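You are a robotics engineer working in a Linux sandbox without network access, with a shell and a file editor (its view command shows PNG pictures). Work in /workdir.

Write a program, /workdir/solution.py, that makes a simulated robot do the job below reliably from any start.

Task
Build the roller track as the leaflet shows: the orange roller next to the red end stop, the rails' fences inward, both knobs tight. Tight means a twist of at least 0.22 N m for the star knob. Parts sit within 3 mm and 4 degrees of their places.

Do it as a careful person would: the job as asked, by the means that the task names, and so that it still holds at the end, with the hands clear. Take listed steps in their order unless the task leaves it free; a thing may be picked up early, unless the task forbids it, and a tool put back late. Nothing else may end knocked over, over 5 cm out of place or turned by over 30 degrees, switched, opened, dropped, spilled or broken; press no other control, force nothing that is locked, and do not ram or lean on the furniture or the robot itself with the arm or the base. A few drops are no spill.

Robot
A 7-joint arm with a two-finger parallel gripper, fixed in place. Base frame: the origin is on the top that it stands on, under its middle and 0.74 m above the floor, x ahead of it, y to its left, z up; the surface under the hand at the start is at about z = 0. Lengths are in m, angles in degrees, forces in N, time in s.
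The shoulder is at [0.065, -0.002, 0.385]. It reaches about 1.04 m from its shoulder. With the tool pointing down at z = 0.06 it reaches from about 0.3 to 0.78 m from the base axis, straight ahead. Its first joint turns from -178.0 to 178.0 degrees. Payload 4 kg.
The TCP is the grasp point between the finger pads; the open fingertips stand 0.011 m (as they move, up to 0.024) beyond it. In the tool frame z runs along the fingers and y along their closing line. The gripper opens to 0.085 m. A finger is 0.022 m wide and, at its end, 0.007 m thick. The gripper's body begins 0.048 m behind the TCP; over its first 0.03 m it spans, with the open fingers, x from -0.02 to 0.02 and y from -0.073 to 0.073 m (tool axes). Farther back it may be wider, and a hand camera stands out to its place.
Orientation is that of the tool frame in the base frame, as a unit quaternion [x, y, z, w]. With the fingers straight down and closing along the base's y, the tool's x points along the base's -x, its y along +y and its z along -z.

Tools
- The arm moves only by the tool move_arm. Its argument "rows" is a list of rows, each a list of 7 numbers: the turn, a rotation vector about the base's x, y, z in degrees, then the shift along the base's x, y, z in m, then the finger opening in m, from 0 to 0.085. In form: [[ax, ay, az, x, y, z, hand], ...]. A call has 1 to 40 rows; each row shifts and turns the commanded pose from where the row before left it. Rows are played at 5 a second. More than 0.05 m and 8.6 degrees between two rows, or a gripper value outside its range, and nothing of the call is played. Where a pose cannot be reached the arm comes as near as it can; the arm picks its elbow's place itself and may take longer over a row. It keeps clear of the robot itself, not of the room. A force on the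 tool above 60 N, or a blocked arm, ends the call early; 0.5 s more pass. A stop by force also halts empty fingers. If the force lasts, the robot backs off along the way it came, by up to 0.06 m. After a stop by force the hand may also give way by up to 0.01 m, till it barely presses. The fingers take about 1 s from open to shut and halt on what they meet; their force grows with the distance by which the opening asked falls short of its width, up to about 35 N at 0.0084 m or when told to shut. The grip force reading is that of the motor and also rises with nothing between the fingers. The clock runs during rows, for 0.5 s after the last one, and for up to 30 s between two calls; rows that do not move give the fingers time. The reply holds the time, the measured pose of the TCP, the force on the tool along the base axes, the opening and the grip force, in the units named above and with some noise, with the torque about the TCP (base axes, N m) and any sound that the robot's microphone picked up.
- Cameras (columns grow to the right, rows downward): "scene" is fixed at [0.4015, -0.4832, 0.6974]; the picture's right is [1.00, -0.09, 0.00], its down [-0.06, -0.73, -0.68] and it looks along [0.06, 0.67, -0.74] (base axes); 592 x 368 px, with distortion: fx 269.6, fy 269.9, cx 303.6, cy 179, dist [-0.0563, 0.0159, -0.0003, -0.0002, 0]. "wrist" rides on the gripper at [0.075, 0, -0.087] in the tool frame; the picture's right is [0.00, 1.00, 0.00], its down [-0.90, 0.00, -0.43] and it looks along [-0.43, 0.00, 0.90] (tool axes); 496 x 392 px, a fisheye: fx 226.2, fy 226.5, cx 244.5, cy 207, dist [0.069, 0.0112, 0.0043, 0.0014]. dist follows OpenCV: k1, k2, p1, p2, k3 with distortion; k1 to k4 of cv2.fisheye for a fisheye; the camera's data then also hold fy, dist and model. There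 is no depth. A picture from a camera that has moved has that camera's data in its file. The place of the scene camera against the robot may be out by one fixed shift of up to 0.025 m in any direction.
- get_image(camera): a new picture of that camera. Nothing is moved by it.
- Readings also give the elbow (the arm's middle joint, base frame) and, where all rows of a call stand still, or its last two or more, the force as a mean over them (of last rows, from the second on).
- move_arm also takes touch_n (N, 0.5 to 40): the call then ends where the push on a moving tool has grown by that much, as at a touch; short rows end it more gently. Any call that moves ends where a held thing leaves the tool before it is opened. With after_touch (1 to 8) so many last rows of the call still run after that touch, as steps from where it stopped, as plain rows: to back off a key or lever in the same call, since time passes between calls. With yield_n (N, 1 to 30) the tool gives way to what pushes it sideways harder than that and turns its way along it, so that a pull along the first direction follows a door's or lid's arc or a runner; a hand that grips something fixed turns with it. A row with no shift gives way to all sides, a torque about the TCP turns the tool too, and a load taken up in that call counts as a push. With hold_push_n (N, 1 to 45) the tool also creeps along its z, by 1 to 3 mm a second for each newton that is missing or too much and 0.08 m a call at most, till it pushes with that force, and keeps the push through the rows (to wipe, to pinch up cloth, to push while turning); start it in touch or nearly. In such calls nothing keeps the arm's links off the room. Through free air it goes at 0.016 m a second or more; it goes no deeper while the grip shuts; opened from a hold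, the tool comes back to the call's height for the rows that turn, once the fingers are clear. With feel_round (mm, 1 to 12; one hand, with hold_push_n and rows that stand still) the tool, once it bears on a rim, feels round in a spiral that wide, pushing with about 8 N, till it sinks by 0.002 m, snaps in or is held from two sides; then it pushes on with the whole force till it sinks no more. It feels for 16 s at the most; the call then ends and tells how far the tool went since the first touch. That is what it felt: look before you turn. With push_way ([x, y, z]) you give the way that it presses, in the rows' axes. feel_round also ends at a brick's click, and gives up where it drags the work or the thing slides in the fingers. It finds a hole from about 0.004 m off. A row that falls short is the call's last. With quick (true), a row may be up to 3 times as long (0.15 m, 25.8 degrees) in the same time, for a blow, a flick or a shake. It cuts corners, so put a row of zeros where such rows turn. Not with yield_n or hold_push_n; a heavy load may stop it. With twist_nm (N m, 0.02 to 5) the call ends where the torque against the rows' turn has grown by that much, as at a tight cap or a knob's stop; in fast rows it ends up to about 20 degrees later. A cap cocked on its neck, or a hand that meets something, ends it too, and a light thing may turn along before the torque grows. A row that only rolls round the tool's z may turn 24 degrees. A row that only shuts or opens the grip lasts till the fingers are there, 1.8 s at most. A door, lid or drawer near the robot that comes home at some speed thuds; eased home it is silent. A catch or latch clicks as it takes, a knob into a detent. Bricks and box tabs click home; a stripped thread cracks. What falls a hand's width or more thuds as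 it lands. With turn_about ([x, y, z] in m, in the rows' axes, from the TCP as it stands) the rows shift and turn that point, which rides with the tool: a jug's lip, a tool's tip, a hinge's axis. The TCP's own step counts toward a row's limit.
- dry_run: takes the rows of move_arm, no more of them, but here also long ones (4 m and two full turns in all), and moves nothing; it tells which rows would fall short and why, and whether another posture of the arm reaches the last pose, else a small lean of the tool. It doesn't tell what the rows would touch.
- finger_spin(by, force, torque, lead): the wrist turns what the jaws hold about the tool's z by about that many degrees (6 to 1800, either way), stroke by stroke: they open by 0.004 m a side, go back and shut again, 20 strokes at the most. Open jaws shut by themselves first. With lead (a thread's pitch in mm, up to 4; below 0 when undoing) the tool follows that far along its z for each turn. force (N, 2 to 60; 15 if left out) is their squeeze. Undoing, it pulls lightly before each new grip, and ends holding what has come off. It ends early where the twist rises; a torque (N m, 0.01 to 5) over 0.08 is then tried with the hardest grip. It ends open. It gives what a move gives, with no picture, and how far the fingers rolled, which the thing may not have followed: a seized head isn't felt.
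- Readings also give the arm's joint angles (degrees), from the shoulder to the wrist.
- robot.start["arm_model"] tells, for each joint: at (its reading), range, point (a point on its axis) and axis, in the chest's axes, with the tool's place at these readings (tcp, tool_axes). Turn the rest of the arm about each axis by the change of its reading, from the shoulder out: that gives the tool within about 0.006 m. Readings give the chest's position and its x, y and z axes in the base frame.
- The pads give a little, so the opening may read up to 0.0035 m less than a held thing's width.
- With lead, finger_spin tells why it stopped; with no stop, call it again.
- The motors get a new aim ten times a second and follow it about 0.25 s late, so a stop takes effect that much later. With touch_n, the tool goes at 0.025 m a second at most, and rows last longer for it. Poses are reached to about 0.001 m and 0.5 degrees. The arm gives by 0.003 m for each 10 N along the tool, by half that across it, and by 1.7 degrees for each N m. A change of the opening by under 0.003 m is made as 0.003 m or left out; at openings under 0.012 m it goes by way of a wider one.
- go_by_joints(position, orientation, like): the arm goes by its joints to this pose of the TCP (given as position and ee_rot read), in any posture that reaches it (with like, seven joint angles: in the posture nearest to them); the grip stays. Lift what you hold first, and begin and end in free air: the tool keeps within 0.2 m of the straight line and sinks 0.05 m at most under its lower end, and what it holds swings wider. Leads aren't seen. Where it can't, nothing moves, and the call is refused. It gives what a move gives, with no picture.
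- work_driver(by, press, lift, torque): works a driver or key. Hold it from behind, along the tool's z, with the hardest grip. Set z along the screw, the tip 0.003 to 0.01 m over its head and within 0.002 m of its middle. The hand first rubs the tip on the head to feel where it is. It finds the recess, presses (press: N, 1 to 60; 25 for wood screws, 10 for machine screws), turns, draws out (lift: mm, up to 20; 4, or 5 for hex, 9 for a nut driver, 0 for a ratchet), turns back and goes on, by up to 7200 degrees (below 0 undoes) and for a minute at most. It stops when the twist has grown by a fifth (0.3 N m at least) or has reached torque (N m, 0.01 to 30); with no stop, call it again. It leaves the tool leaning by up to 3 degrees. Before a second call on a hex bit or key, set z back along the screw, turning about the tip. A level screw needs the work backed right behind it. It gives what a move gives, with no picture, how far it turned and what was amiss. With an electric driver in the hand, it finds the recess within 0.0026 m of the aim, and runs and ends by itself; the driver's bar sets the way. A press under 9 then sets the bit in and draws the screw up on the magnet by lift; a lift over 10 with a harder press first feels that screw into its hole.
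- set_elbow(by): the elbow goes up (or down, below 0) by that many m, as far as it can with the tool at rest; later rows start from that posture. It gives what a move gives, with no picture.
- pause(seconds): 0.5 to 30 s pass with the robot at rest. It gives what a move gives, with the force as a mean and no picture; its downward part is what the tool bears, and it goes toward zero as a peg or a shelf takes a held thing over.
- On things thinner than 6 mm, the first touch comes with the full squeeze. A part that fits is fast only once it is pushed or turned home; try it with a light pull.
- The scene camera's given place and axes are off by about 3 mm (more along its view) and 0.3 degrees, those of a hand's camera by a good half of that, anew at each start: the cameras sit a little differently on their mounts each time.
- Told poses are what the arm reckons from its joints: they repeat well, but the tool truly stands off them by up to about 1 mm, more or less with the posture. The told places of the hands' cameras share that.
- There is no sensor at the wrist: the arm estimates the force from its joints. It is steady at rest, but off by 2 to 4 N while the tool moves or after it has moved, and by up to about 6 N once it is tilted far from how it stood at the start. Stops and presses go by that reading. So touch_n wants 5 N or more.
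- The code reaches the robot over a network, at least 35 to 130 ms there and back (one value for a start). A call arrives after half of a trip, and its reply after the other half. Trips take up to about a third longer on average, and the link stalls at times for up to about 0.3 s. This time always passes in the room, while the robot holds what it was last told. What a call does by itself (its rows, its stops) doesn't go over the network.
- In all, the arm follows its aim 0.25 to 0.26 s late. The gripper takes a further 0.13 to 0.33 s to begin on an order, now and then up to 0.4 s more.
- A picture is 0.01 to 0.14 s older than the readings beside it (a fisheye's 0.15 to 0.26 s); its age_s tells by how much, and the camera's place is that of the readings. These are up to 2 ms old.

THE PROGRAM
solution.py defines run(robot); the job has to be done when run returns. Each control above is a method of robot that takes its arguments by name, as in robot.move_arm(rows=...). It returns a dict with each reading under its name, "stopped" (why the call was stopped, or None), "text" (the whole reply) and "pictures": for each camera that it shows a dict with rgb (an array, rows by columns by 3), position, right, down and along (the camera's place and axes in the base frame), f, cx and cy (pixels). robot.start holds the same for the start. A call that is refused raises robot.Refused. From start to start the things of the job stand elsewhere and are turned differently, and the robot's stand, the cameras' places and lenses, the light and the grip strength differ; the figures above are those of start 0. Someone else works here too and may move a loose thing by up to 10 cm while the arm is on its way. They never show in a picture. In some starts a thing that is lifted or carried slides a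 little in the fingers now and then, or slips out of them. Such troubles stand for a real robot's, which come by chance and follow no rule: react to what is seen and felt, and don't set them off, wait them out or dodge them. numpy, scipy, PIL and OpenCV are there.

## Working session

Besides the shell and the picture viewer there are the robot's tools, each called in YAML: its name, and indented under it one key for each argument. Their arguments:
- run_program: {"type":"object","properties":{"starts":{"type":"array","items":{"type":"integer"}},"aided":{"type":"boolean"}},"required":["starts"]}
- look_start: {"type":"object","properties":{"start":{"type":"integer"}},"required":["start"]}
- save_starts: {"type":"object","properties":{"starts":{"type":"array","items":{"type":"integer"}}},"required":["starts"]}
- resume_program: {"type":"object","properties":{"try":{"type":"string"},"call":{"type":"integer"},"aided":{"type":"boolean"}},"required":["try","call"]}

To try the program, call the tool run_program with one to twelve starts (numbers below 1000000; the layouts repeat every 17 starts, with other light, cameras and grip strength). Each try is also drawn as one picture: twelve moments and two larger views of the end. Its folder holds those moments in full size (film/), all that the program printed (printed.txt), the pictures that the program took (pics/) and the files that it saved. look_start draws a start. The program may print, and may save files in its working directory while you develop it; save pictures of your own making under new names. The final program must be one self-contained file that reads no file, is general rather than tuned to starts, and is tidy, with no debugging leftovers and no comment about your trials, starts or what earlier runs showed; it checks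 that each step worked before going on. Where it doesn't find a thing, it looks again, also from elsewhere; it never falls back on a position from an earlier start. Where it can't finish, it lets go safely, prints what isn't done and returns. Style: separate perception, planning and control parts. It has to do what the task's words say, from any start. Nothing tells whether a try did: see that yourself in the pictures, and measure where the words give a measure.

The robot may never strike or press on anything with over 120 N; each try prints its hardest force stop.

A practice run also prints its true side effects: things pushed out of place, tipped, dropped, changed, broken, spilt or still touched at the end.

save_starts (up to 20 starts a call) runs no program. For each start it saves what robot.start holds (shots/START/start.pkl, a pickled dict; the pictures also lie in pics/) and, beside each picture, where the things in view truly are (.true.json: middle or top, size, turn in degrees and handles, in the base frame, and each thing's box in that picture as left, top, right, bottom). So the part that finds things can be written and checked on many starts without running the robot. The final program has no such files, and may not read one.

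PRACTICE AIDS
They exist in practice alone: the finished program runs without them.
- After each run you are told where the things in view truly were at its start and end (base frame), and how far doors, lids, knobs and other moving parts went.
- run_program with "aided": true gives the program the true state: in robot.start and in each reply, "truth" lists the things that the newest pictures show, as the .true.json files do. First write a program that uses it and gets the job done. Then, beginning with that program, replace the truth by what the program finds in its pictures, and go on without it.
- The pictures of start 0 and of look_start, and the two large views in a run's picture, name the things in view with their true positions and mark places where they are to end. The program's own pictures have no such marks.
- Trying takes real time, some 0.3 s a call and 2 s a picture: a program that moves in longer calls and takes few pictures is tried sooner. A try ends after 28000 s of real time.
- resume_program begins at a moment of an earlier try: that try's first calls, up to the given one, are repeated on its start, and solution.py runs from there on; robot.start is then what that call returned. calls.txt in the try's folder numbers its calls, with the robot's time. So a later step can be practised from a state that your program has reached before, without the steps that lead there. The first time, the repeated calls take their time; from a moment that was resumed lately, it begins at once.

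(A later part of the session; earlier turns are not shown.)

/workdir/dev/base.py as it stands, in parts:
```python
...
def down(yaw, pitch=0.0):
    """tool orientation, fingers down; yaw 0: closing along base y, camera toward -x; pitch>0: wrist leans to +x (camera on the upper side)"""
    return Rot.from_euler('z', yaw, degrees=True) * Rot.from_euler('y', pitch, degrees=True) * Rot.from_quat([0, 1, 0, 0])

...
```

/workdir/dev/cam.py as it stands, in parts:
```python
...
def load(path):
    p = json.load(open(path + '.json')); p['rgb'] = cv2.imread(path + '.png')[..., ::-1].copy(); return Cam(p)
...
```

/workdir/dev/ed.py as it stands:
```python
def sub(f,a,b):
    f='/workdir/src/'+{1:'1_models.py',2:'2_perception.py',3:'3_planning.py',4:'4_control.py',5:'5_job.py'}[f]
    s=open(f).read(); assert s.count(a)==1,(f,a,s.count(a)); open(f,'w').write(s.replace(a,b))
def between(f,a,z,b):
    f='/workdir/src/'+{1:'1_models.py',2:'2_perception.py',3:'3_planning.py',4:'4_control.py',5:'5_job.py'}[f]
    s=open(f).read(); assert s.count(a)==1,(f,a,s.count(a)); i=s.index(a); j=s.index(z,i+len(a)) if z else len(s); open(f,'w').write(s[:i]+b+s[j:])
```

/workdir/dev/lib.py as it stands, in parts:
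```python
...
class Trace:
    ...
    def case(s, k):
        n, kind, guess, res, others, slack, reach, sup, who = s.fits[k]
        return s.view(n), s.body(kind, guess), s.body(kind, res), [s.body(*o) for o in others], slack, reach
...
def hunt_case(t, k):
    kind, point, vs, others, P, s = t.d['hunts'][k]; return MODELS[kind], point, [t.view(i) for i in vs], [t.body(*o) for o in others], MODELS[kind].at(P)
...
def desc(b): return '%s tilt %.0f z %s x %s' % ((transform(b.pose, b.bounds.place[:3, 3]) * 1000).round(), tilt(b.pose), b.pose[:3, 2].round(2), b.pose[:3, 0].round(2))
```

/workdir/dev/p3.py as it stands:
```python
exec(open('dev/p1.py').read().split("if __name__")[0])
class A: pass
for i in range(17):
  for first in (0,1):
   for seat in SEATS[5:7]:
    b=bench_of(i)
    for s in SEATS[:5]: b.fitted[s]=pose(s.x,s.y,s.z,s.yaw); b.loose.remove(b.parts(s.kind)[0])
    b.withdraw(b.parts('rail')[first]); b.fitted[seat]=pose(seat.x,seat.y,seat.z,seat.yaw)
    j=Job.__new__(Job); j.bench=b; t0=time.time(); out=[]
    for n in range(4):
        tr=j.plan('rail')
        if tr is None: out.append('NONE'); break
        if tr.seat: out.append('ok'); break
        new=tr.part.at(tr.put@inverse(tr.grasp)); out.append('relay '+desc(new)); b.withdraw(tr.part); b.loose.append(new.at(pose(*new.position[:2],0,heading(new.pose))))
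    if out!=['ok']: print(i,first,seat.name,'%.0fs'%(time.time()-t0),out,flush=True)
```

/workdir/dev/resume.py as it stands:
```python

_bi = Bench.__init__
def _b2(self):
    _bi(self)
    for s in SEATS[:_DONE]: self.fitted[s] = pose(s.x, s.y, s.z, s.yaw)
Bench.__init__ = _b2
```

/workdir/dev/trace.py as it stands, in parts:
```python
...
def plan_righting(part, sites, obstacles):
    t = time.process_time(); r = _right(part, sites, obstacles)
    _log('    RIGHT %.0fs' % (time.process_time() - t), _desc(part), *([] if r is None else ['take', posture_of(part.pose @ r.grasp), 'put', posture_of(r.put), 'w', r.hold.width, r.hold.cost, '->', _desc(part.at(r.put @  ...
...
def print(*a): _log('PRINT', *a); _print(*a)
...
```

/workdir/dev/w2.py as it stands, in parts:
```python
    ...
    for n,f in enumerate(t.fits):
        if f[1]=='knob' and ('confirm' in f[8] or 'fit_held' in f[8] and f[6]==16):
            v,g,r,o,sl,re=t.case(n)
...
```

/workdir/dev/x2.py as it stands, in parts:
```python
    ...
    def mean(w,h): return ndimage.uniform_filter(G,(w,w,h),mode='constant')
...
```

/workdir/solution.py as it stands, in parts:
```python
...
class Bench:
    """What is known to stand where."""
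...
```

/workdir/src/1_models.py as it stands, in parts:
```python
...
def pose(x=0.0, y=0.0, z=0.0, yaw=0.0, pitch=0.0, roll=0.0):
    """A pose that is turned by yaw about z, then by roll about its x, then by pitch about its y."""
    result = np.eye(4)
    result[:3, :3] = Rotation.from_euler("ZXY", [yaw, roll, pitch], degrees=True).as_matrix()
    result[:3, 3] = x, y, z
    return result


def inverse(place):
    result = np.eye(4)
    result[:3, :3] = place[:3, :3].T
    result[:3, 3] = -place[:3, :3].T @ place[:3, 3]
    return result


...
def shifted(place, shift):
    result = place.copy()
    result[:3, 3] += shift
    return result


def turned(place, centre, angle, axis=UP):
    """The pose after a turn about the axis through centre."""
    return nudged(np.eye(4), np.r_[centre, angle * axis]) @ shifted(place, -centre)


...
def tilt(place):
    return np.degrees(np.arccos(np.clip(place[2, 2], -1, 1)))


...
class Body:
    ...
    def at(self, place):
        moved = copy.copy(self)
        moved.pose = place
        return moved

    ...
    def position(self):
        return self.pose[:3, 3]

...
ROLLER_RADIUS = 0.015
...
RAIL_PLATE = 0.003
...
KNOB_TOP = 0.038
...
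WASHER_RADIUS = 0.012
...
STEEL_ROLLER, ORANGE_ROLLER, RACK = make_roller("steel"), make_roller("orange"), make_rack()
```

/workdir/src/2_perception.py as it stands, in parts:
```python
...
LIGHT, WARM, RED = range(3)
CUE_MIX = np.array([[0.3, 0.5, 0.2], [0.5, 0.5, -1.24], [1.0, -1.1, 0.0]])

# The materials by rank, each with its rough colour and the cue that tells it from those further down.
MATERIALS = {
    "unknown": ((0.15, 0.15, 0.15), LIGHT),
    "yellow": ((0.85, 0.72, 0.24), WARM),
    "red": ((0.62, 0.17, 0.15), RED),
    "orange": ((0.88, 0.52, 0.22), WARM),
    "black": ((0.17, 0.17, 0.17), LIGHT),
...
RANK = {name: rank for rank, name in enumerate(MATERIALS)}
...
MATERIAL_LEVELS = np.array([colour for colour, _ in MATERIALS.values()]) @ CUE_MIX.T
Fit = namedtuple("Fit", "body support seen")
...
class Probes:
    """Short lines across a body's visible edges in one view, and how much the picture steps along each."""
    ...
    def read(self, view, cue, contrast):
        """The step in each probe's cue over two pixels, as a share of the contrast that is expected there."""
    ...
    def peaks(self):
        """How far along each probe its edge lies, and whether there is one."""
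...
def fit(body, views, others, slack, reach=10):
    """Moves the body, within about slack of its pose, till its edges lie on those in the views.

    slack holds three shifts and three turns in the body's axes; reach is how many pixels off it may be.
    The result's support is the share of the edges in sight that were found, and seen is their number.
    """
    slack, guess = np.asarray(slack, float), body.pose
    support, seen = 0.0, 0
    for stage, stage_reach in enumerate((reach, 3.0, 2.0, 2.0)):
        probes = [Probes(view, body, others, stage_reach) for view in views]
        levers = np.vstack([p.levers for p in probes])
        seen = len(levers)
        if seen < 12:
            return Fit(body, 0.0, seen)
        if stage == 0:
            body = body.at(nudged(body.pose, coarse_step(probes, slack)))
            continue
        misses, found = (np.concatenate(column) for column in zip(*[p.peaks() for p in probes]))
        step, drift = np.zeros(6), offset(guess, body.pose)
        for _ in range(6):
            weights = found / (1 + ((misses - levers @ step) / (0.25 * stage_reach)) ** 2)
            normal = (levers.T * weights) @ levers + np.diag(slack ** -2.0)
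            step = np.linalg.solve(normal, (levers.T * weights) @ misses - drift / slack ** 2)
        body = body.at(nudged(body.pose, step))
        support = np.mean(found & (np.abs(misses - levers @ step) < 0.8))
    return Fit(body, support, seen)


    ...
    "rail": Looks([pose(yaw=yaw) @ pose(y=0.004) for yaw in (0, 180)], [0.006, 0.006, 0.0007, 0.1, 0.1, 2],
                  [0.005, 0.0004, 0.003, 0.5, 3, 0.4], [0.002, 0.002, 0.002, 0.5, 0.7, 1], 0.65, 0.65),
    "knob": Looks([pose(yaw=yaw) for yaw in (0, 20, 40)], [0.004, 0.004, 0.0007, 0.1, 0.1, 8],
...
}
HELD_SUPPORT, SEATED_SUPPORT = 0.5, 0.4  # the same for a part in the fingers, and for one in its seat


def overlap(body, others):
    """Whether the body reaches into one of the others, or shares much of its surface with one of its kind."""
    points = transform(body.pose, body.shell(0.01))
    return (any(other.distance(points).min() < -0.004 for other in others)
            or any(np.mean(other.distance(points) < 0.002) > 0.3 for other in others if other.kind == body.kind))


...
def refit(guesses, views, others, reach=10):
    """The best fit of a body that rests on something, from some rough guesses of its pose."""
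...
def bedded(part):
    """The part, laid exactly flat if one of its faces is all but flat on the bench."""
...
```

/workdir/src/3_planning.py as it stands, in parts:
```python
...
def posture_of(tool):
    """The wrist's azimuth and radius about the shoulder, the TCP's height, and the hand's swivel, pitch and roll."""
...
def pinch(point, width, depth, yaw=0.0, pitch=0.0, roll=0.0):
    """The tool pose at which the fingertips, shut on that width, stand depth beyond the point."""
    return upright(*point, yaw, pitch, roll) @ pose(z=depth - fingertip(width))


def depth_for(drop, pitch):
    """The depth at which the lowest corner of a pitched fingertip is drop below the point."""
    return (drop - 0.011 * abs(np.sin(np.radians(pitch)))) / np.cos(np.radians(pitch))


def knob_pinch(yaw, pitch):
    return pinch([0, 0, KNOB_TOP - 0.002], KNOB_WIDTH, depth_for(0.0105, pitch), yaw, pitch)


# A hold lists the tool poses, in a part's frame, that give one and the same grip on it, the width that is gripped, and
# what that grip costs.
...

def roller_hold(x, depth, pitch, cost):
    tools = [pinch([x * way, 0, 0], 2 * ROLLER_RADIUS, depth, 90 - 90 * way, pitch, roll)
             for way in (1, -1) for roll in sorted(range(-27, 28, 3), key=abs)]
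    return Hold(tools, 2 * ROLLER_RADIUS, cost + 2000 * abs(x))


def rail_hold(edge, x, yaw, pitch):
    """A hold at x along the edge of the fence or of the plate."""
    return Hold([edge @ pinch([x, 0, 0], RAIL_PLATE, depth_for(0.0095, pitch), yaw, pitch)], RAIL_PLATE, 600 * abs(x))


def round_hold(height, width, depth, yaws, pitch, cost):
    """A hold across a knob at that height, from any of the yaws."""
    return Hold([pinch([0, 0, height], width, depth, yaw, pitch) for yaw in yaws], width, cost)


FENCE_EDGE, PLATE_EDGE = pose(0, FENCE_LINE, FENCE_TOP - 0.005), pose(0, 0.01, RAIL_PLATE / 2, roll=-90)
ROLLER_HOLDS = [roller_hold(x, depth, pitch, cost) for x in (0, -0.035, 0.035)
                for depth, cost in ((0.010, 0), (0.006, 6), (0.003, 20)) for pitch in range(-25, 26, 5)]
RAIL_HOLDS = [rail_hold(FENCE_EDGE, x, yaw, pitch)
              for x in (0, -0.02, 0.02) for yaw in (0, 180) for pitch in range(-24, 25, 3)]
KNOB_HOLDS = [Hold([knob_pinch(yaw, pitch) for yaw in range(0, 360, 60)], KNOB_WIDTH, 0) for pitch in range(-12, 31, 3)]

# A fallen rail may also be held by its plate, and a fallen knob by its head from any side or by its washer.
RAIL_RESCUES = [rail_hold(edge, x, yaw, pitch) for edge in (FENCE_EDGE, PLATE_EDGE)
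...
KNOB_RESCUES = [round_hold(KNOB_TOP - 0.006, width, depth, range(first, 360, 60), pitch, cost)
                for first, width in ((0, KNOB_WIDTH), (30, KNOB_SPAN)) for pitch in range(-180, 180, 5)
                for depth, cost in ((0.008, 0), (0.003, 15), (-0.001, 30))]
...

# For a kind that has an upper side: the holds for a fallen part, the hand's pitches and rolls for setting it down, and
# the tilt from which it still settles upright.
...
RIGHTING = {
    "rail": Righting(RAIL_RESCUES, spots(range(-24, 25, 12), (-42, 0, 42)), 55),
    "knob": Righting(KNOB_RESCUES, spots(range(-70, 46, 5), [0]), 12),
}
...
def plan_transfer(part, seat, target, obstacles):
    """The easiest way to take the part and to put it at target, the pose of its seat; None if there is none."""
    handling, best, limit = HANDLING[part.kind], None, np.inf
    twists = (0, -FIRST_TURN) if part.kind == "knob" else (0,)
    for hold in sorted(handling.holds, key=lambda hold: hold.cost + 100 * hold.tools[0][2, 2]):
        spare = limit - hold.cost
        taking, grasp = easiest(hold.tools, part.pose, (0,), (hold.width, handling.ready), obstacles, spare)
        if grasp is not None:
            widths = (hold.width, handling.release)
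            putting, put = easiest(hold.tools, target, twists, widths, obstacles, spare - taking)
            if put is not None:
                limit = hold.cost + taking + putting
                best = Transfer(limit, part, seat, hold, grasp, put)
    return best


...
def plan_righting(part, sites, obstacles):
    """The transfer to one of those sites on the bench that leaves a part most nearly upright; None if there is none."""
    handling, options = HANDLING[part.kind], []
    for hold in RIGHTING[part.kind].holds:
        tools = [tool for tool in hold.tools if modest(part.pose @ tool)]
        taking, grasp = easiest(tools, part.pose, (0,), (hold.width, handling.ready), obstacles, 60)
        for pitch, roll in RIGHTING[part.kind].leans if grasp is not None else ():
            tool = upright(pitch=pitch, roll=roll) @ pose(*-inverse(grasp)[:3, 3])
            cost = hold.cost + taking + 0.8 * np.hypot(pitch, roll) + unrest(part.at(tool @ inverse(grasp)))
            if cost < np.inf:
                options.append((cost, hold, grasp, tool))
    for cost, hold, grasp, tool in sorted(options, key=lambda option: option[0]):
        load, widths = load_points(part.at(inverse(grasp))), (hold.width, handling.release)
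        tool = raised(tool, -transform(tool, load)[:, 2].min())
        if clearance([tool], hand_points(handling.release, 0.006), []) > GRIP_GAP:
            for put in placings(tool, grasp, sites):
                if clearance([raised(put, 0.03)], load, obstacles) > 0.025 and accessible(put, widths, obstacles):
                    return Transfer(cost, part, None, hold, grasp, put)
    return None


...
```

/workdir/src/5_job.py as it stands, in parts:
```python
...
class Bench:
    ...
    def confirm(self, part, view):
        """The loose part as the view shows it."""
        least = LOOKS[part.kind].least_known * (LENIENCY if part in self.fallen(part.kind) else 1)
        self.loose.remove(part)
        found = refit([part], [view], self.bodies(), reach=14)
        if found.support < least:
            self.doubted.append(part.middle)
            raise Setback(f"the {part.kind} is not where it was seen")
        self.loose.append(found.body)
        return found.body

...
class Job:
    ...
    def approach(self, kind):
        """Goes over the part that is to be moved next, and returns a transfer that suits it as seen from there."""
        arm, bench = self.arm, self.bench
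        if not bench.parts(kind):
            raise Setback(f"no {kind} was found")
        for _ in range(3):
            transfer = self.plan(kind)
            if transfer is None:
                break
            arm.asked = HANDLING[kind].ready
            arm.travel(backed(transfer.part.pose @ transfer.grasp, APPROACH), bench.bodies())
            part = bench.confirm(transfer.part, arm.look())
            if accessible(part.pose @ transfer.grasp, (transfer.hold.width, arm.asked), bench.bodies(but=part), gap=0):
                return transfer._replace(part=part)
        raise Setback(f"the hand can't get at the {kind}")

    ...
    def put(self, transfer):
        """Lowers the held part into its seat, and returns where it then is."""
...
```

```bash
cd /workdir && cat > dev/m7.py <<'E'
exec(open('/workdir/dev/lib.py').read())
BASE=MATERIAL_LEVELS.copy()
def setc(y,o):
    MATERIAL_LEVELS[:]=BASE
    if y: MATERIAL_LEVELS[RANK['yellow']]=np.array(y)@CUE_MIX.T; MATERIAL_LEVELS[RANK['orange']]=np.array(o)@CUE_MIX.T
C=((None,None),((0.88,0.78,0.45),(0.9,0.6,0.36)),((0.88,0.80,0.52),(0.9,0.62,0.42)),((0.88,0.80,0.56),(0.9,0.62,0.46)))
print([ (np.array(y)@CUE_MIX.T, np.array(o)@CUE_MIX.T) for y,o in C[1:]])
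for f in [f for f in sorted(glob.glob('runs/0*/trace.pkl')) if f>='runs/017']:
    if 'rail is not where' not in open(f[:-3]+'txt').read() and '029_start30' not in f: continue
    t=Trace(f.split('/')[1])
    for k,(n,kind,g,r,o,sl,reach,sup,who) in enumerate(t.fits):
        if kind=='rail' and 'confirm' in who and who[-2]!='refit' and sup<.7:
            v,G,R,O,_,_=t.case(k); res=[]
            for y,oo in C:
                setc(y,oo); res.append(refit([G],[v],O,reach).support)
            print(f.split('/')[1],k,'tilt %.0f'%tilt(g),np.array(res))
# shifted and flipped guesses on good views
for name in ('026_start255','026_start260','031_start33'):
    t=Trace(name); ks=[k for k,f in enumerate(t.fits) if f[1]=='rail' and 'approach' in f[8] and f[8][-2]!='refit'][:2]
    for k in ks:
        v,G,R,O,_,_=t.case(k)
        for nm,P in (('same',pose()),('x+60',pose(.06)),('x-90',pose(-.09)),('flip',pose(y=-.0075,yaw=180)),('y+37',pose(y=.037))):
            res=[]
            for y,oo in C:
                setc(y,oo); res.append(refit([R.at(R.pose@P)],[v],O,14).support)
            print(name,k,nm,np.array(res))
E
python3 dev/m7.py
```

```text
[(array([0.74, 0.27, 0.02]), array([0.64, 0.3 , 0.24])), (array([ 0.77,  0.2 , -0.  ]), array([0.66, 0.24, 0.22])), (array([ 0.78,  0.15, -0.  ]), array([0.67, 0.19, 0.22]))]
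017_start204 61 tilt 0 [0.54 0.54 0.54 0.52]
018_start6 80 tilt 0 [0.   0.02 0.   0.02]
020_start3 50 tilt 0 [0.02 0.21 0.23 0.23]
020_start6 69 tilt 124 [0.41 0.59 0.75 0.78]
021_start10 131 tilt 7 [0.63 0.61 0.61 0.61]
021_start10 143 tilt 6 [0.61 0.59 0.59 0.59]
021_start10 165 tilt 0 [0.   0.   0.01 0.01]
022_start4 115 tilt 0 [0.03 0.03 0.03 0.03]
023_start254 76 tilt 0 [0.   0.   0.01 0.  ]
024_start11 475 tilt 0 [0.   0.   0.   0.01]
024_start12 161 tilt 0 [0. 0. 0. 0.]
025_start15 13 tilt 0 [0.39 0.09 0.09 0.1 ]
026_start262 80 tilt 0 [0.51 0.51 0.51 0.51]
029_start30 100 tilt 3 [0.63 0.61 0.62 0.63]
029_start30 102 tilt 3 [0.69 0.7  0.7  0.71]
029_start33 76 tilt 0 [0.03 0.03 0.03 0.03]
031_start33 60 tilt 0 [0.43 0.59 0.58 0.57]
031_start33 94 tilt 0 [0.5  0.64 0.65 0.65]
031_start33 118 tilt 0 [0.57 0.7  0.7  0.7 ]
031_start33 151 tilt 0 [0.53 0.71 0.71 0.71]
031_start33 185 tilt 0 [0.51 0.68 0.68 0.68]
031_start33 225 tilt 0 [0.51 0.68 0.69 0.7 ]
031_start33 259 tilt 0 [0.58 0.73 0.73 0.73]
031_start33 281 tilt 0 [0.6  0.72 0.72 0.72]
```

```bash
cd /workdir && python3 - <<'E'
s=open('dev/m7.py').read()
a=s.index("for f in [f for"); b=s.index("# shifted")
exec(s[:a]+s[b:].replace("'approach' in f[8]","'confirm' in f[8]").replace("[:2]\n","[:4]\n"))
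E
```

```text
[(array([0.74, 0.27, 0.02]), array([0.64, 0.3 , 0.24])), (array([ 0.77,  0.2 , -0.  ]), array([0.66, 0.24, 0.22])), (array([ 0.78,  0.15, -0.  ]), array([0.67, 0.19, 0.22]))]
026_start255 64 same [0.88 0.88 0.88 0.88]
026_start255 64 x+60 [0.61 0.61 0.61 0.61]
026_start255 64 x-90 [0.42 0.43 0.43 0.45]
026_start255 64 flip [0.32 0.32 0.44 0.44]
026_start255 64 y+37 [0.03 0.04 0.07 0.06]
026_start255 65 same [0.96 0.96 0.96 0.96]
026_start255 65 x+60 [0.7  0.7  0.72 0.72]
026_start255 65 x-90 [0.57 0.58 0.59 0.59]
026_start255 65 flip [0.48 0.48 0.48 0.48]
026_start255 65 y+37 [0.04 0.05 0.05 0.05]
026_start255 71 same [0.9 0.9 0.9 0.9]
026_start255 71 x+60 [0.63 0.63 0.63 0.63]
026_start255 71 x-90 [0.53 0.53 0.53 0.53]
026_start255 71 flip [0.44 0.45 0.45 0.45]
026_start255 71 y+37 [0.04 0.05 0.07 0.08]
026_start255 72 same [0.93 0.93 0.93 0.93]
026_start255 72 x+60 [0.72 0.72 0.72 0.72]
026_start255 72 x-90 [0.58 0.6  0.6  0.6 ]
026_start255 72 flip [0.48 0.48 0.49 0.49]
026_start255 72 y+37 [0.03 0.04 0.03 0.03]
026_start260 73 same [0.92 0.92 0.92 0.92]
026_start260 73 x+60 [0.7 0.7 0.7 0.7]
026_start260 73 x-90 [0.56 0.56 0.56 0.56]
026_start260 73 flip [0.33 0.51 0.51 0.51]
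026_start260 73 y+37 [0.04 0.06 0.06 0.06]
026_start260 74 same [0.92 0.92 0.92 0.92]
026_start260 74 x+60 [0.74 0.75 0.75 0.75]
026_start260 74 x-90 [0.54 0.55 0.55 0.55]
026_start260 74 flip [0.49 0.5  0.5  0.5 ]
026_start260 74 y+37 [0. 0. 0. 0.]
026_start260 80 same [0.85 0.85 0.85 0.85]
026_start260 80 x+60 [0.55 0.55 0.55 0.55]
026_start260 80 x-90 [0.41 0.41 0.42 0.42]
026_start260 80 flip [0.42 0.37 0.37 0.37]
026_start260 80 y+37 [0.04 0.06 0.07 0.08]
026_start260 81 same [0.96 0.96 0.96 0.96]
026_start260 81 x+60 [0.71 0.71 0.71 0.71]
026_start260 81 x-90 [0.63 0.63 0.63 0.61]
026_start260 81 flip [0.48 0.49 0.49 0.49]
026_start260 81 y+37 [0.04 0.03 0.04 0.06]
031_start33 23 same [0.78 0.79 0.79 0.79]
031_start33 23 x+60 [0.56 0.56 0.56 0.62]
031_start33 23 x-90 [0.45 0.46 0.46 0.48]
031_start33 23 flip [0.55 0.55 0.55 0.58]
031_start33 23 y+37 [0.   0.01 0.02 0.03]
031_start33 25 same [0.92 0.92 0.92 0.9 ]
031_start33 25 x+60 [0.79 0.79 0.79 0.78]
031_start33 25 x-90 [0.67 0.69 0.69 0.69]
031_start33 25 flip [0.67 0.68 0.68 0.66]
031_start33 25 y+37 [0.   0.   0.02 0.02]
031_start33 60 same [0.44 0.58 0.58 0.59]
031_start33 60 x+60 [0.3  0.31 0.36 0.39]
031_start33 60 x-90 [0.24 0.41 0.42 0.42]
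031_start33 60 flip [0.37 0.42 0.45 0.49]
031_start33 60 y+37 [0.   0.   0.04 0.03]
031_start33 94 same [0.5  0.64 0.65 0.65]
031_start33 94 x+60 [0.31 0.38 0.44 0.45]
031_start33 94 x-90 [0.27 0.49 0.49 0.5 ]
031_start33 94 flip [0.36 0.42 0.43 0.45]
031_start33 94 y+37 [0.   0.   0.   0.01]
```

```bash
cd /workdir && python3 - <<'E'
exec(open('/workdir/dev/ed.py').read())
sub(2,'"yellow": ((0.85, 0.72, 0.24), WARM)','"yellow": ((0.88, 0.80, 0.52), WARM)')
sub(2,'"orange": ((0.88, 0.52, 0.22), WARM)','"orange": ((0.90, 0.62, 0.42), WARM)')
sub(2,'''# The materials by rank, each with its rough colour and the cue that tells it from those further down.''','''# The materials by rank, each with its rough colour and the cue that tells it from those further down. Paint is given
# as pale as it looks under a sheen.''')
E
cat > dev/m8.py <<'E'
exec(open('/workdir/dev/lib.py').read())
def pinned(body,v,O):
    p=Probes(v,body,O,2.0)
    if len(p.index)<12: return np.zeros(3)
    m,f=p.peaks(); good=f&(np.abs(m)<.8); w=p.levers[:,:3]**2
    return good@w/w.sum(0)
part=int(sys.argv[1]); out=[]
F=[f for f in sorted(glob.glob('runs/0*/trace.pkl')) if f>='runs/020']
for f in F[part::2]:
    t=Trace(f.split('/')[1]); nr=0
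    for k,(n,kind,g,r,o,sl,reach,sup,who) in enumerate(t.fits):
        if 'confirm' not in who or who[-2]=='refit': continue
        if 'roller' in kind:
            nr+=1
            if nr%5 and sup>.6: continue
        v,G,R,O,_,_=t.case(k); a=refit([G],[v],O,14); O2=O+([RACK.at(G.pose)] if 'roller' in kind else [])
        fallen=('roller' not in kind) and (tilt(g)>3 or g[2,3]>.004)
        row=[f.split('/')[1],k,kind,fallen,a.support,pinned(a.body,v,O2)]
        if kind=='rail' and k%3==0:
            b=refit([G.at(G.pose@pose(.06 if k%2 else -.06))],[v],O,14); row+=[b.support,pinned(b.body,v,O)]
        out.append(row)
pickle.dump(out,open(f'/tmp/m8_{part}.pkl','wb'))
E
(time python3 dev/m8.py 0) 2>&1 | grep real & python3 dev/m8.py 1; wait
python3 - <<'E'
import pickle, numpy as np
np.set_printoptions(precision=2,suppress=True,linewidth=200)
O=sum([pickle.load(open(f'/tmp/m8_{p}.pkl','rb')) for p in (0,1)],[])
for kind in ('rail','knob','steel roller','orange roller'):
  for fl in (False,True):
    S=[o for o in O if o[2]==kind and o[3]==fl]
    if not S: continue
    P=[o for o in S if o[4]>.3]
    print(kind,fl,len(S),'sup',np.percentile([o[4] for o in P],[0,1,5,25,50]),'pinned',np.percentile([o[5].min() for o in P],[0,1,5,25,50]))
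    for o in S:
        if o[5].min()<.45 and o[4]>.15: print('    ',o[0],o[1],'%.2f'%o[4],o[5])
    N=[o for o in P if len(o)>6]
    if N: print('  shifted',len(N),np.percentile([o[6] for o in N],[50,90,100]),np.percentile([o[7].min() for o in N],[50,90,97,100]))
E
```

```text
real	2m3.304s
rail False 332 sup [0.51 0.68 0.83 0.89 0.93] pinned [0.   0.52 0.58 0.76 0.84]
     020_start3 50 0.23 [0.   0.29 0.21]
     026_start262 80 0.51 [0.   0.72 0.36]
  shifted 108 [0.63 0.72 0.89] [0.   0.02 0.03 0.03]
rail True 51 sup [0.56 0.57 0.61 0.7  0.8 ] pinned [0.1  0.14 0.42 0.55 0.65]
     020_start6 69 0.75 [0.1  0.37 0.79]
     024_start0 230 0.63 [0.4  0.59 0.75]
     024_start0 232 0.83 [0.18 0.86 0.8 ]
     028_start257 26 0.62 [0.47 0.72 0.44]
  shifted 14 [0.64 0.81 0.93] [0.   0.   0.   0.01]
knob False 321 sup [0.47 0.54 0.67 0.89 0.93] pinned [0.19 0.34 0.52 0.85 0.89]
     022_start4 149 0.54 [0.73 0.52 0.37]
     029_start24 181 0.56 [0.61 0.56 0.35]
     029_start24 183 0.52 [0.58 0.54 0.33]
     020_start1 110 0.47 [0.53 0.45 0.27]
     020_start1 218 0.47 [0.57 0.4  0.25]
     020_start1 261 0.54 [0.61 0.49 0.35]
     020_start1 263 0.54 [0.65 0.48 0.44]
     024_start4 181 0.53 [0.7  0.51 0.36]
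     024_start4 476 0.65 [0.56 0.58 0.44]
     024_start4 497 0.65 [0.6  0.43 0.36]
     029_start25 184 0.62 [0.67 0.38 0.19]
knob True 67 sup [0.37 0.51 0.6  0.73 0.79] pinned [0.31 0.34 0.53 0.67 0.76]
     020_start1 162 0.37 [0.39 0.44 0.31]
     020_start9 94 0.64 [0.51 0.72 0.36]
steel roller False 82 sup [0.46 0.51 0.55 0.81 0.85] pinned [0.33 0.38 0.47 0.67 0.74]
     024_start15 135 0.52 [0.63 0.39 0.73]
     024_start11 360 0.52 [0.64 0.33 0.6 ]
     024_start11 362 0.46 [0.65 0.43 0.65]
orange roller False 58 sup [0.85 0.87 0.9  0.92 0.94] pinned [0.71 0.71 0.73 0.88 0.91]
```

```bash
cd /workdir && grep -n "seen\b" src/*.py | grep -v '"""\|#\|Setback'; grep -n "Fit(" src/*.py; grep -n "seen" dev/trace.py dev/fault.py dev/drop.py
```

```text
src/2_perception.py:31:Fit = namedtuple("Fit", "body support seen")
src/2_perception.py:174:    The result's support is the share of the edges in sight that were found, and seen is their number.
src/2_perception.py:177:    support, seen = 0.0, 0
src/2_perception.py:181:        seen = len(levers)
src/2_perception.py:182:        if seen < 12:
src/2_perception.py:183:            return Fit(body, 0.0, seen)
src/2_perception.py:195:    return Fit(body, support, seen)
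src/2_perception.py:566:    part, support, seen = fits[0]
src/2_perception.py:567:    return Fit(bedded(part), 0.0 if overlap(part, others) else support, seen)
src/5_job.py:109:        seen = found.support > LOOKS["frame"].least_known
src/5_job.py:110:        if seen:
src/5_job.py:112:        return seen
src/2_perception.py:183:            return Fit(body, 0.0, seen)
src/2_perception.py:195:    return Fit(body, support, seen)
src/2_perception.py:567:    return Fit(bedded(part), 0.0 if overlap(part, others) else support, seen)
src/5_job.py:199:            found = identify(MODELS[kind], point, closer, bench.bodies()) if len(closer) > 1 else Fit(None, 0.0, 0)
dev/trace.py:32:        if 'search' not in who: _log(f"    fit{len(_T['fits']) - 1} v{views[0].number} {who[-2]}.{who[-1]} {body.kind} s{r.support:.2f} n{r.seen} moved", _mm(offset(body.pose, r.body.pose)), 'at', np.round(r.body.position * 1000, 1), round(heading(r.body.pose), 1))
dev/trace.py:48:    _log('    HUNT%d' % (len(_T['hunts']) - 1), model.kind, (point * 1000).round(), len(views), 'views %.0fs s%.2f n%d' % (time.process_time() - t, f.support, f.seen), _desc(f.body), 'OK' if r.support > FALLEN[model.kind].least else 'no %.2f' % r.support); return r
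dev/fault.py:19:        self.loose.remove(part); self.doubted.append(part.middle); raise Setback('the part is not where it was seen')
dev/fault.py:28:    if _due('inspect'): raise Setback(f"the {seat.name} is not to be seen in its seat")
```

```bash
cd /workdir && python3 - <<'E'
exec(open('/workdir/dev/ed.py').read())
sub(2,'Fit = namedtuple("Fit", "body support seen")','Fit = namedtuple("Fit", "body support weakest", defaults=(0.0, 0.0))')
sub(2,'''    The result's support is the share of the edges in sight that were found, and seen is their number.
''','''    The result's support is the share of the edges in sight that were found. Its weakest is the least such share among
    the edges that pin the body along one of its axes.
''')
sub(2,'''    support, seen = 0.0, 0
''','')
sub(2,'''        seen = len(levers)
        if seen < 12:
            return Fit(body, 0.0, seen)
''','''        if len(levers) < 12:
            return Fit(body)
''')
sub(2,'''        support = np.mean(found & (np.abs(misses - levers @ step) < 0.8))
    return Fit(body, support, seen)
''','''    right, pinning = found & (np.abs(misses - levers @ step) < 0.8), levers[:, :3] ** 2
    return Fit(body, right.mean(), np.min(right @ pinning / pinning.sum(axis=0)))
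''')
sub(2,'''    part, support, seen = fits[0]
    return Fit(bedded(part), 0.0 if overlap(part, others) else support, seen)
''','''    return Fit(None) if overlap(guesses[0], others) else fits[0]._replace(body=bedded(guesses[0]))
''')
sub(5,'else Fit(None, 0.0, 0)','else Fit(None)')
sub(5,'''        if found.support < least:
            self.doubted''','''        if found.support < least or found.weakest < PINNED_SUPPORT:
            self.doubted''')
sub(2,'''[0.002, 0.002, 0.002, 0.5, 0.7, 1], 0.65, 0.65),''','''[0.002, 0.002, 0.002, 0.5, 0.7, 1], 0.65, 0.55),''')
sub(2,'''and for one in its seat
''','''and for one in its seat
PINNED_SUPPORT = 0.08  # a long part that is off lengthwise still has most of its edges right, but not its ends
''')
E
sed -i 's/ n{r.seen} moved/ w{r.weakest:.2f} moved/; s/s%.2f n%d/s%.2f w%.2f/; s/f.support, f.seen)/f.support, f.weakest)/' dev/trace.py
cat > dev/m9.py <<'E'
exec(open('/workdir/dev/lib.py').read())
t=Trace('029_start17'); m,p,vs,o,b=hunt_case(t,1)
fr=[x for x in o if x.kind=='frame'][0]; sites=[np.array([.33,-.22])]
def holds(depths,pitches):
    return KNOB_RESCUES[:432]+[round_hold(0.001, 2 * WASHER_RADIUS, d, range(0, 360, 20), pitch, c) for d,c in depths for pitch in pitches]
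print(len(KNOB_RESCUES))
for name,H in (('old',KNOB_RESCUES),('new',holds(((.009,45),(.004,60)),range(120,241,10)))):
    RIGHTING['knob']=RIGHTING['knob']._replace(holds=H); ok=[]
    for dx in (0,.04,.09):
        for spin in (0,20,40):
            for flip in (0,1):
                P=shifted(b.pose@pose(yaw=spin),[dx,0,0])
                if flip: P=turned(P,np.array([P[0,3],fr.position[1]-.02,0]),180)
                t0=time.time(); r=plan_righting(b.at(P),sites,o)
                ok.append('-' if r is None else '%.0f/%d/%d'%(r.hold.width*1000,r.hold.cost,tilt(r.put@inverse(r.grasp))))
    print(name,ok,time.time()-t0)
E
python3 dev/m9.py
```

```text
439
old ['-', '-', '-', '-', '-', '-', '-', '-', '-', '-', '37/30/85', '37/30/105', '-', '-', '-', '-', '-', '-'] 6.380566596984863
new ['-', '-', '-', '-', '-', '-', '24/60/85', '24/60/84', '24/60/90', '24/60/90', '24/60/90', '24/60/89', '24/60/85', '24/60/90', '24/60/90', '24/60/84', '24/60/90', '24/60/90'] 9.878651857376099
```

```bash
cd /workdir && grep -n "RIGHT.*w 0.024" runs/0*/trace.txt | cut -c1-260; for f in $(grep -l "RIGHT.*w 0.024" runs/0*/trace.txt); do echo $f; grep "HUNT.*OK\|RIGHT\|PRINT" $f | cut -c1-130; done | head -70; grep -h "HUNT.*knob.*OK" runs/0[23]*/trace.txt | sed 's/.*views//' | cut -c1-60
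```

```text
 18s s0.78 n214 [279.  89.  36.] tilt 177 z [ 0.04 -0.03 -1.
 14s s0.73 n310 [455. -10.  46.] tilt 178 z [-0.04 -0.01 -1.
 16s s0.71 n390 [418.  44.  23.] tilt 78 z [0.97 0.1  0.2 ] 
 18s s0.74 n305 [326.  56.  20.] tilt 175 z [ 0.09 -0.02 -1.
 17s s0.73 n295 [327.  56.  20.] tilt 179 z [ 0.    0.02 -1.
 10s s0.87 n351 [ 286. -209.   14.] tilt 80 z [-0.34  0.93  
 13s s0.88 n385 [ 473. -121.   17.] tilt 91 z [ 0.4  -0.92 -
 10s s0.88 n346 [ 285. -209.   15.] tilt 80 z [-0.34  0.93  
 7s s0.88 n349 [ 285. -209.   15.] tilt 80 z [-0.34  0.92  0
 11s s0.72 n367 [325. -33.  13.] tilt 85 z [-0.94  0.34  0.0
 9s s0.88 n210 [303. -65.  21.] tilt 177 z [-0.04  0.01 -1. 
 10s s0.84 n387 [367. -67.  15.] tilt 81 z [0.7  0.7  0.16] 
 12s s0.79 n317 [ 315. -318.   20.] tilt 175 z [ 0.05 -0.07 
 12s s0.86 n374 [ 365. -357.   15.] tilt 91 z [-0.17 -0.99 -
 7s s0.80 n400 [ 352. -191.   15.] tilt 81 z [0.94 0.29 0.15
 15s s0.78 n418 [374. -51.  15.] tilt 81 z [-0.82  0.55  0.1
 13s s0.82 n412 [ 298. -162.   15.] tilt 80 z [0.91 0.37 0.1
 14s s0.80 n413 [377.  79.  16.] tilt 81 z [0.45 0.88 0.16] 
 32s s0.70 n402 [318. 180.  57.] tilt 56 z [0.01 0.83 0.56] 
 33s s0.70 n401 [319. 181.  57.] tilt 55 z [0.01 0.82 0.58] 
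 39s s0.70 n404 [319. 180.  59.] tilt 61 z [-0.02  0.87  0.4
 33s s0.65 n405 [318. 180.  58.] tilt 57 z [0.02 0.84 0.55] 
 30s s0.67 n404 [319. 180.  59.] tilt 60 z [0.01 0.86 0.5 ] 
 15s s0.88 n419 [ 445. -170.   16.] tilt 90 z [-0.41  0.91  
 29s s0.57 n382 [332.  77.  67.] tilt 78 z [-0.22  0.95  0.2
 15s s0.83 n394 [   8. -487.   15.] tilt 81 z [ 0.93 -0.34  
 31s s0.60 n392 [238. 304.  75.] tilt 41 z [0.64 0.11 0.76] 
 26s s0.89 n412 [384. -67.  20.] tilt 180 z [ 0.  0. -1.] x 
 16s s0.97 n438 [ 430. -413.   20.] tilt 180 z [ 0.    0.01 
 15s s0.83 n412 [ 365. -472.   16.] tilt 90 z [ 0.95 -0.31  
 14s s0.86 n428 [ 368. -494.   15.] tilt 80 z [ 0.53 -0.83  
 22s s0.77 n279 [227. -99.  74.] tilt 2 z [ 0.02 -0.02  1.  
 15s s0.80 n289 [226. -99.  75.] tilt 5 z [0.08 0.01 1.  ] x
 22s s0.83 n280 [227. -99.  74.] tilt 2 z [ 0.02 -0.01  1.  
 40s s0.63 n391 [435. 199.  75.] tilt 2 z [0.03 0.02 1.  ] x
 27s s0.82 n307 [177. 151.  73.] tilt 1 z [0.   0.01 1.  ] x
 33s s0.71 n385 [226. 300.  69.] tilt 3 z [0.02 0.04 1.  ] x
 26s s0.84 n286 [231. -88.  74.] tilt 1 z [ 0.01 -0.02  1.  
 25s s0.86 n295 [232. -88.  67.] tilt 0 z [-0.01 -0.    1.  
 25s s0.63 n292 [177. 101.  72.] tilt 0 z [-0.01  0.    1.  
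 26s s0.81 n307 [ 221. -100.   70.] tilt 5 z [0.04 0.06 1.  
 26s s0.76 n319 [ 223. -101.   68.] tilt 7 z [-0.04  0.12  0
 25s s0.74 n286 [ 211. -102.   68.] tilt 5 z [-0.07  0.05  1
 24s s0.78 n276 [241. -96.  74.] tilt 36 z [ 0.51 -0.31  0.8
 32s s0.88 n368 [185. 232.  20.] tilt 180 z [ 0. -0. -1.] x 
 19s s0.80 n440 [353. -32.  17.] tilt 92 z [ 0.15  0.99 -0.0
 25s s0.61 n310 [179. 131.  66.] tilt 88 z [-0.04  1.    0.0
 25s s0.61 n303 [179. 131.  66.] tilt 89 z [-0.04  1.    0.0
 25s s0.87 n298 [ 236. -108.   75.] tilt 33 z [ 0.4  -0.38  
 14s s0.96 n432 [ 512. -190.   20.] tilt 180 z [ 0.  0. -1.]
 12s s0.87 n424 [ 539. -184.   17.] tilt 91 z [ 1.   -0.03 -
 30s s0.72 n404 [226. 370.  69.] tilt 179 z [-0.01 -0.02 -1.
 17s s0.75 n411 [ 397. -123.   16.] tilt 90 z [ 0.28 -0.96 -
 10s s0.66 n424 [ 123. -457.   14.] tilt 80 z [0.77 0.62 0.1
 35s s0.72 n410 [371. 153.  75.] tilt 41 z [-0.64  0.15  0.7
 24s s0.63 n406 [317.  78.  65.] tilt 19 z [ 0.02 -0.32  0.9
```

```bash
cd /workdir && grep -h "RIGHT.*tilt 1[67]. \|RIGHT.*tilt 180" runs/0*/trace.txt | cut -c1-250; grep -l "RIGHT.*tilt 1[678]" runs/0*/trace.txt
```

```text
    RIGHT 3s [279.  89.  36.] tilt 177 z [ 0.04 -0.03 -1.  ] x [-1.    0.   -0.04]
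    RIGHT 2s [279.  89.  36.] tilt 177 z [ 0.04 -0.03 -1.  ] x [-1.    0.   -0.04]
    RIGHT 3s [455. -10.  46.] tilt 178 z [-0.04 -0.01 -1.  ] x [ 0.45  0.89 -0.03] take [-41.18   0.37   0.04 -75.58  53.56  -1.55] put [  7.59   0.3    0.03 -58.21 -70.     0.  ] w 0.0325 0 -> [ 540. -189.   21.] tilt 55 z [ 0.52 -0.63  0.57] x [ 0.
    RIGHT 3s [326.  56.  20.] tilt 175 z [ 0.09 -0.02 -1.  ] x [-0.8   0.6  -0.08]
    RIGHT 2s [327.  56.  20.] tilt 179 z [ 0.    0.02 -1.  ] x [-0.12 -0.99 -0.02] take [16.09  0.28  0.03 66.99  3.72  0.02] put [ 21.97   0.37   0.03 -99.09 -65.     0.  ] w 0.0325 30 -> [ 472. -143.   24.] tilt 110 z [ 0.21 -0.92 -0.34] x [-0.08  
    RIGHT 2s [303. -65.  21.] tilt 177 z [-0.04  0.01 -1.  ] x [-0.95 -0.29  0.04] take [-14.65   0.32   0.03   1.77  12.6    0.12] put [-68.86   0.29   0.03 114.15 -65.    -0.  ] w 0.0374 30 -> [368. -65.  21.] tilt 105 z [ 0.68  0.69 -0.26] x [ 0.2
    RIGHT 2s [ 315. -318.   20.] tilt 175 z [ 0.05 -0.07 -1.  ] x [-0.57  0.82 -0.08] take [-52.01   0.47   0.03  -3.24  10.15   0.25] put [-13.38   0.4    0.03 -95.93 -65.     0.  ] w 0.0325 30 -> [ 353. -366.   22.] tilt 100 z [-0.33 -0.93 -0.17] x
    RIGHT 8s [384. -67.  20.] tilt 180 z [ 0.  0. -1.] x [-0.99  0.11 -0.  ]
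    RIGHT 4s [ 430. -413.   20.] tilt 180 z [ 0.    0.01 -1.  ] x [-0.99 -0.15 -0.  ] take [-48.49   0.58   0.03  -2.89   5.1    0.34] put [-80.6    0.36   0.03  52.55 -65.     0.  ] w 0.0325 30 -> [ 374. -487.   24.] tilt 110 z [ 0.83 -0.44 -0.34] x
    RIGHT 5s [185. 232.  20.] tilt 180 z [ 0. -0. -1.] x [ 0.81 -0.58  0.  ] take [ 68.04   0.25   0.03 106.31   5.22   0.16] put [-50.5    0.4    0.03 132.69 -65.    -0.  ] w 0.0374 30 -> [355. -22.  22.] tilt 110 z [ 0.13  0.93 -0.34] x [-0.54 -0.2
    RIGHT 3s [ 512. -190.   20.] tilt 180 z [ 0.  0. -1.] x [-0.06 -1.   -0.  ] take [-23.99   0.55   0.03  -9.46  10.     0.07] put [-47.52   0.3    0.03  56.93 -65.    -0.  ] w 0.0325 30 -> [ 549. -174.   23.] tilt 105 z [ 0.95  0.16 -0.26] x [ 0.2
    RIGHT 11s [226. 370.  69.] tilt 179 z [-0.01 -0.02 -1.  ] x [-0.9  -0.44  0.01] take [ 62.33   0.42   0.08 -66.51   5.25  -1.19] put [  27.51    0.32    0.03 -106.62  -65.     -0.  ] w 0.0374 15 -> [ 398. -133.   22.] tilt 110 z [ 0.18 -0.92 -0.3
runs/020_start0/trace.txt
runs/020_start1/trace.txt
runs/020_start2/trace.txt
runs/020_start3/trace.txt
runs/020_start9/trace.txt
runs/022_start5/trace.txt
runs/022_start6/trace.txt
runs/025_start4/trace.txt
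runs/029_start18/trace.txt
runs/029_start25/trace.txt
```

```bash
cd /workdir && python3 - <<'E'
exec(open('/workdir/dev/ed.py').read())
between(3,'''# A hold lists the tool poses''','''def roller_hold''','''# A hold lists the tool poses, in a part's frame, that give one and the same grip on it, the width that is gripped, the
# opening with which the fingers get there, and what that grip costs.
Hold = namedtuple("Hold", "tools width ready cost")


''')
sub(3,'Hold(tools, 2 * ROLLER_RADIUS, cost + 2000 * abs(x))','Hold(tools, 2 * ROLLER_RADIUS, 0.044, cost + 2000 * abs(x))')
sub(3,'''    return Hold([edge @ pinch([x, 0, 0], RAIL_PLATE, depth_for(0.0095, pitch), yaw, pitch)], RAIL_PLATE, 600 * abs(x))''','''    tool = edge @ pinch([x, 0, 0], RAIL_PLATE, depth_for(0.0095, pitch), yaw, pitch)
    return Hold([tool], RAIL_PLATE, 0.022, 600 * abs(x))''')
sub(3,'''for yaw in yaws], width, cost)''','''for yaw in yaws], width, width + 0.012, cost)''')
sub(3,'''KNOB_HOLDS = [Hold([knob_pinch(yaw, pitch) for yaw in range(0, 360, 60)], KNOB_WIDTH, 0) for pitch in range(-12, 31, 3)]''','''KNOB_HOLDS = [Hold([knob_pinch(yaw, pitch) for yaw in range(0, 360, 60)], KNOB_WIDTH, 0.05, 0)
              for pitch in range(-12, 31, 3)]''')
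between(3,'''# A fallen rail may also be held''','''# For a kind that has an upper side''','''# A rail that has fallen or is hemmed in may also be held by its plate or by an end, and such a knob by its head from any
# side or by its washer.
RAIL_RESCUES = [rail_hold(edge, x, yaw, pitch) for edge in (FENCE_EDGE, PLATE_EDGE) for pitch in range(-24, 25, 12)
                for x in (0, -0.025, 0.025, -0.05, 0.05, -0.09, 0.09, -0.13, 0.13) for yaw in (0, 180)]
KNOB_RESCUES = [round_hold(KNOB_TOP - 0.006, width, depth, range(first, 360, 60), pitch, cost)
                for first, width in ((0, KNOB_WIDTH), (30, KNOB_SPAN)) for pitch in range(-180, 180, 5)
                for depth, cost in ((0.008, 0), (0.003, 15), (-0.001, 30))]
KNOB_RESCUES += [round_hold(0.001, 2 * WASHER_RADIUS, depth, range(0, 360, 20), pitch, cost)
                 for depth, cost in ((0.009, 45), (0.004, 60)) for pitch in range(120, 241, 10)]

# For each kind: its holds, the opening for letting go, and from where, in its seat's axes, the camera shows both the
# held part and the seat.
Handling = namedtuple("Handling", "holds release lookout")
ROLLER_HANDLING = Handling(ROLLER_HOLDS, 0.040, [0, 0, 0.04])
HANDLING = {
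    "steel roller": ROLLER_HANDLING,
    "orange roller": ROLLER_HANDLING,
    "rail": Handling(RAIL_HOLDS, 0.014, [0, -0.045, 0.05]),
    "knob": Handling(KNOB_HOLDS, 0.049, [0, 0, 0.028]),
}

''')
sub(3,'''(hold.width, handling.ready), obstacles, spare)''','''(hold.width, hold.ready), obstacles, spare)''')
sub(3,'''(hold.width, handling.ready), obstacles, 60)''','''(hold.width, hold.ready), obstacles, 60)''')
sub(5,'''arm.asked = HANDLING[kind].ready''','''arm.asked = transfer.hold.ready''')
E
grep -n "ready" src/*.py dev/*.py | cut -c1-160; sed -i 's/H\.ready/tr.hold.ready/' dev/p1.py dev/p2.py dev/p3.py
cat > dev/m10.py <<'E'
exec(open('/workdir/dev/lib.py').read())
import re
for f in sorted(glob.glob('runs/0[23]*/trace.txt')):
    L=open(f).read().split('\n'); seen=set(); last=None
    for l in L:
        m=re.match(r'    HUNT(\d+) (\w+)',l)
        if m: last=last if not ('OK' in l or '029_start17' in f and m.group(1)=='1') else int(m.group(1))
        if l.startswith('    RIGHT') and 'take' not in l and last is not None and last not in seen:
            seen.add(last); t=Trace(f.split('/')[1]); m,p,vs,o,b=hunt_case(t,last); b=bedded(b)
            sites=[x.position[:2] for x in [b]]+[np.array([.33,-.3]),np.array([.2,-.4]),np.array([.45,-.2])]
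            t0=time.time(); r=plan_righting(b,sites,o)
            print(f.split('/')[1],last,b.kind,desc(b),'NONE' if r is None else ('w%.0f c%d'%(r.hold.width*1000,r.hold.cost),posture_of(b.pose@r.grasp)),'%.0fs'%(time.time()-t0),flush=True)
E
python3 dev/m10.py
```

```text
src/3_planning.py:158:Hold = namedtuple("Hold", "tools width ready cost")
src/3_planning.py:245:        taking, grasp = easiest(hold.tools, part.pose, (0,), (hold.width, hold.ready), obstacles, spare)
src/3_planning.py:299:        taking, grasp = easiest(tools, part.pose, (0,), (hold.width, hold.ready), obstacles, 60)
src/5_job.py:236:            arm.asked = transfer.hold.ready
dev/p1.py:16:        r1=plan_route(here,backed(take,APPROACH),posture_of(here)[3],H.ready,None,b.bodies()); b.loose.remove(tr.part)
020_start0 2 knob [279.  89.  36.] tilt 177 z [ 0.04 -0.03 -1.  ] x [-1.    0.   -0.04] ('w24 c45', array([ 16.97,   0.33,   0.07, -17.14,  17.85,  -1.46])) 6s
020_start1 2 knob [418.  44.  23.] tilt 78 z [0.97 0.1  0.2 ] x [ 0.14  0.44 -0.89] NONE 2s
020_start2 3 knob [326.  56.  20.] tilt 175 z [ 0.09 -0.02 -1.  ] x [-0.8   0.6  -0.08] ('w24 c45', array([ -0.58,   0.33,   0.05, -36.06,  15.29,   2.05])) 4s
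022_start2 0 rail [373.  39.   3.] tilt 151 z [-0.1   0.47 -0.88] x [ 0.98  0.21 -0.  ] NONE 0s
022_start5 1 knob [384. -67.  20.] tilt 180 z [ 0.  0. -1.] x [-0.99  0.11 -0.  ] ('w24 c45', array([-28.45,   0.38,   0.05, -57.96,  20.19,   0.04])) 13s
025_start5 0 knob [179. 131.  66.] tilt 88 z [-0.04  1.    0.03] x [-0.44  0.01 -0.9 ] NONE 3s
025_start5 1 knob [179. 131.  66.] tilt 89 z [-0.04  1.    0.02] x [-0.42  0.   -0.91] NONE 3s
029_start17 1 knob [284. 174.  51.] tilt 130 z [ 0.01  0.76 -0.65] x [-0.79 -0.39 -0.47] ('w24 c60', array([49.58,  0.29,  0.08, 45.01, 10.72, -5.86])) 8s
029_start31 0 rail [417.  -3.   2.] tilt 143 z [ 0.17  0.58 -0.8 ] x [ 0.96 -0.28  0.  ] NONE 0s
```

```bash
cd /workdir && sed -n 240,246p runs/029_start17/trace.txt | cut -c1-120; (cat src/[1-5]*.py dev/trace.py dev/resume.py; cat <<'E'
_DONE = 7
_b3 = Bench.__init__
def _b4(self): _b3(self); self.vacated += [np.array([0.332, -0.224]), np.array([0.415, -0.284])]
Bench.__init__ = _b4
E
) > solution.py; grep -n "stock" runs/029_start17/trace.txt | tail -1 | cut -c1-700
```

```text
#226 406.4 put.aim._tr 29  [0.2281, 0.1982, 0.1269] y79.9 p-0.1 r0.3 F [0.8, 0.4, 1.9] T [0.03, 0.11, 0.15] g 0.0453 0.1
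#227 407.9 put.aim._tr 1  [0.2281, 0.1983, 0.1269] y79.9 p-0.1 r0.3 F [0.8, 0.4, 1.8] T [0.03, 0.09, 0.15] g 0.0 35.1 J 
PRINT Setback: the knob slipped out of the fingers
#228 409.1 let_go.set_opening 1  [0.2281, 0.1982, 0.1268] y79.9 p-0.1 r0.3 F [0.8, 0.4, 1.9] T [0.03, 0.11, 0.15] g 0.01
#229 410.1 _bu.let_go 2  [0.2279, 0.1979, 0.1966] y79.9 p-0.3 r0.4 F [0.2, -0.3, 0.5] T [0.16, 0.09, 0.09] g 0.0139 0.2 
#230 413.1 _tr.travel.follow 12  [0.1261, 0.3746, 0.3198] y79.7 p-14.8 r-0.2 F [1.3, 0.2, 0.7] T [0.08, 0.24, 0.15] g 0.
#231 414.1 _ad.survey.shoot.rest 0  [0.126, 0.3747, 0.3197] y79.7 p-14.8 r-0.2 F [1.2, 0.1, 0.7] T [0.08, 0.23, 0.15] g 
279:    stock 8.8s [('leaflet', 0.542, 0.239, 0.0, 4), ('rack', 0.331, 0.413, 0.018, 180), ('rack', 0.331, 0.469, 0.018, 180), ('rack', 0.331, 0.637, 0.018, 0), ('rack', 0.331, 0.525, 0.018, 180), ('rack', 0.331, 0.581, 0.019, 180), ('knob', 0.415, -0.285, 0.0, 42), ('frame', 0.331, 0.201, -0.0, -90), ('steel roller', 0.331, 0.321, 0.038, 0), ('steel roller', 0.331, 0.265, 0.038, 0), ('steel roller', 0.331, 0.209, 0.038, 0), ('steel roller', 0.331, 0.153, 0.038, 0), ('orange roller', 0.331, 0.097, 0.038, 0), ('rail', 0.229, 0.201, 0.046, 90), ('rail', 0.433, 0.201, 0.046, -90)] lacks {'knob': 1}
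```

```bash
cd /workdir && sed -i 's/np.array(\[0.415, -0.284\])\]/np.array([0.391, -0.119]), np.array([0.284, -0.011])]/' solution.py && tail -4 solution.py
```

```text
_DONE = 7
_b3 = Bench.__init__
def _b4(self): _b3(self); self.vacated += [np.array([0.332, -0.224]), np.array([0.391, -0.119]), np.array([0.284, -0.011])]
Bench.__init__ = _b4
```

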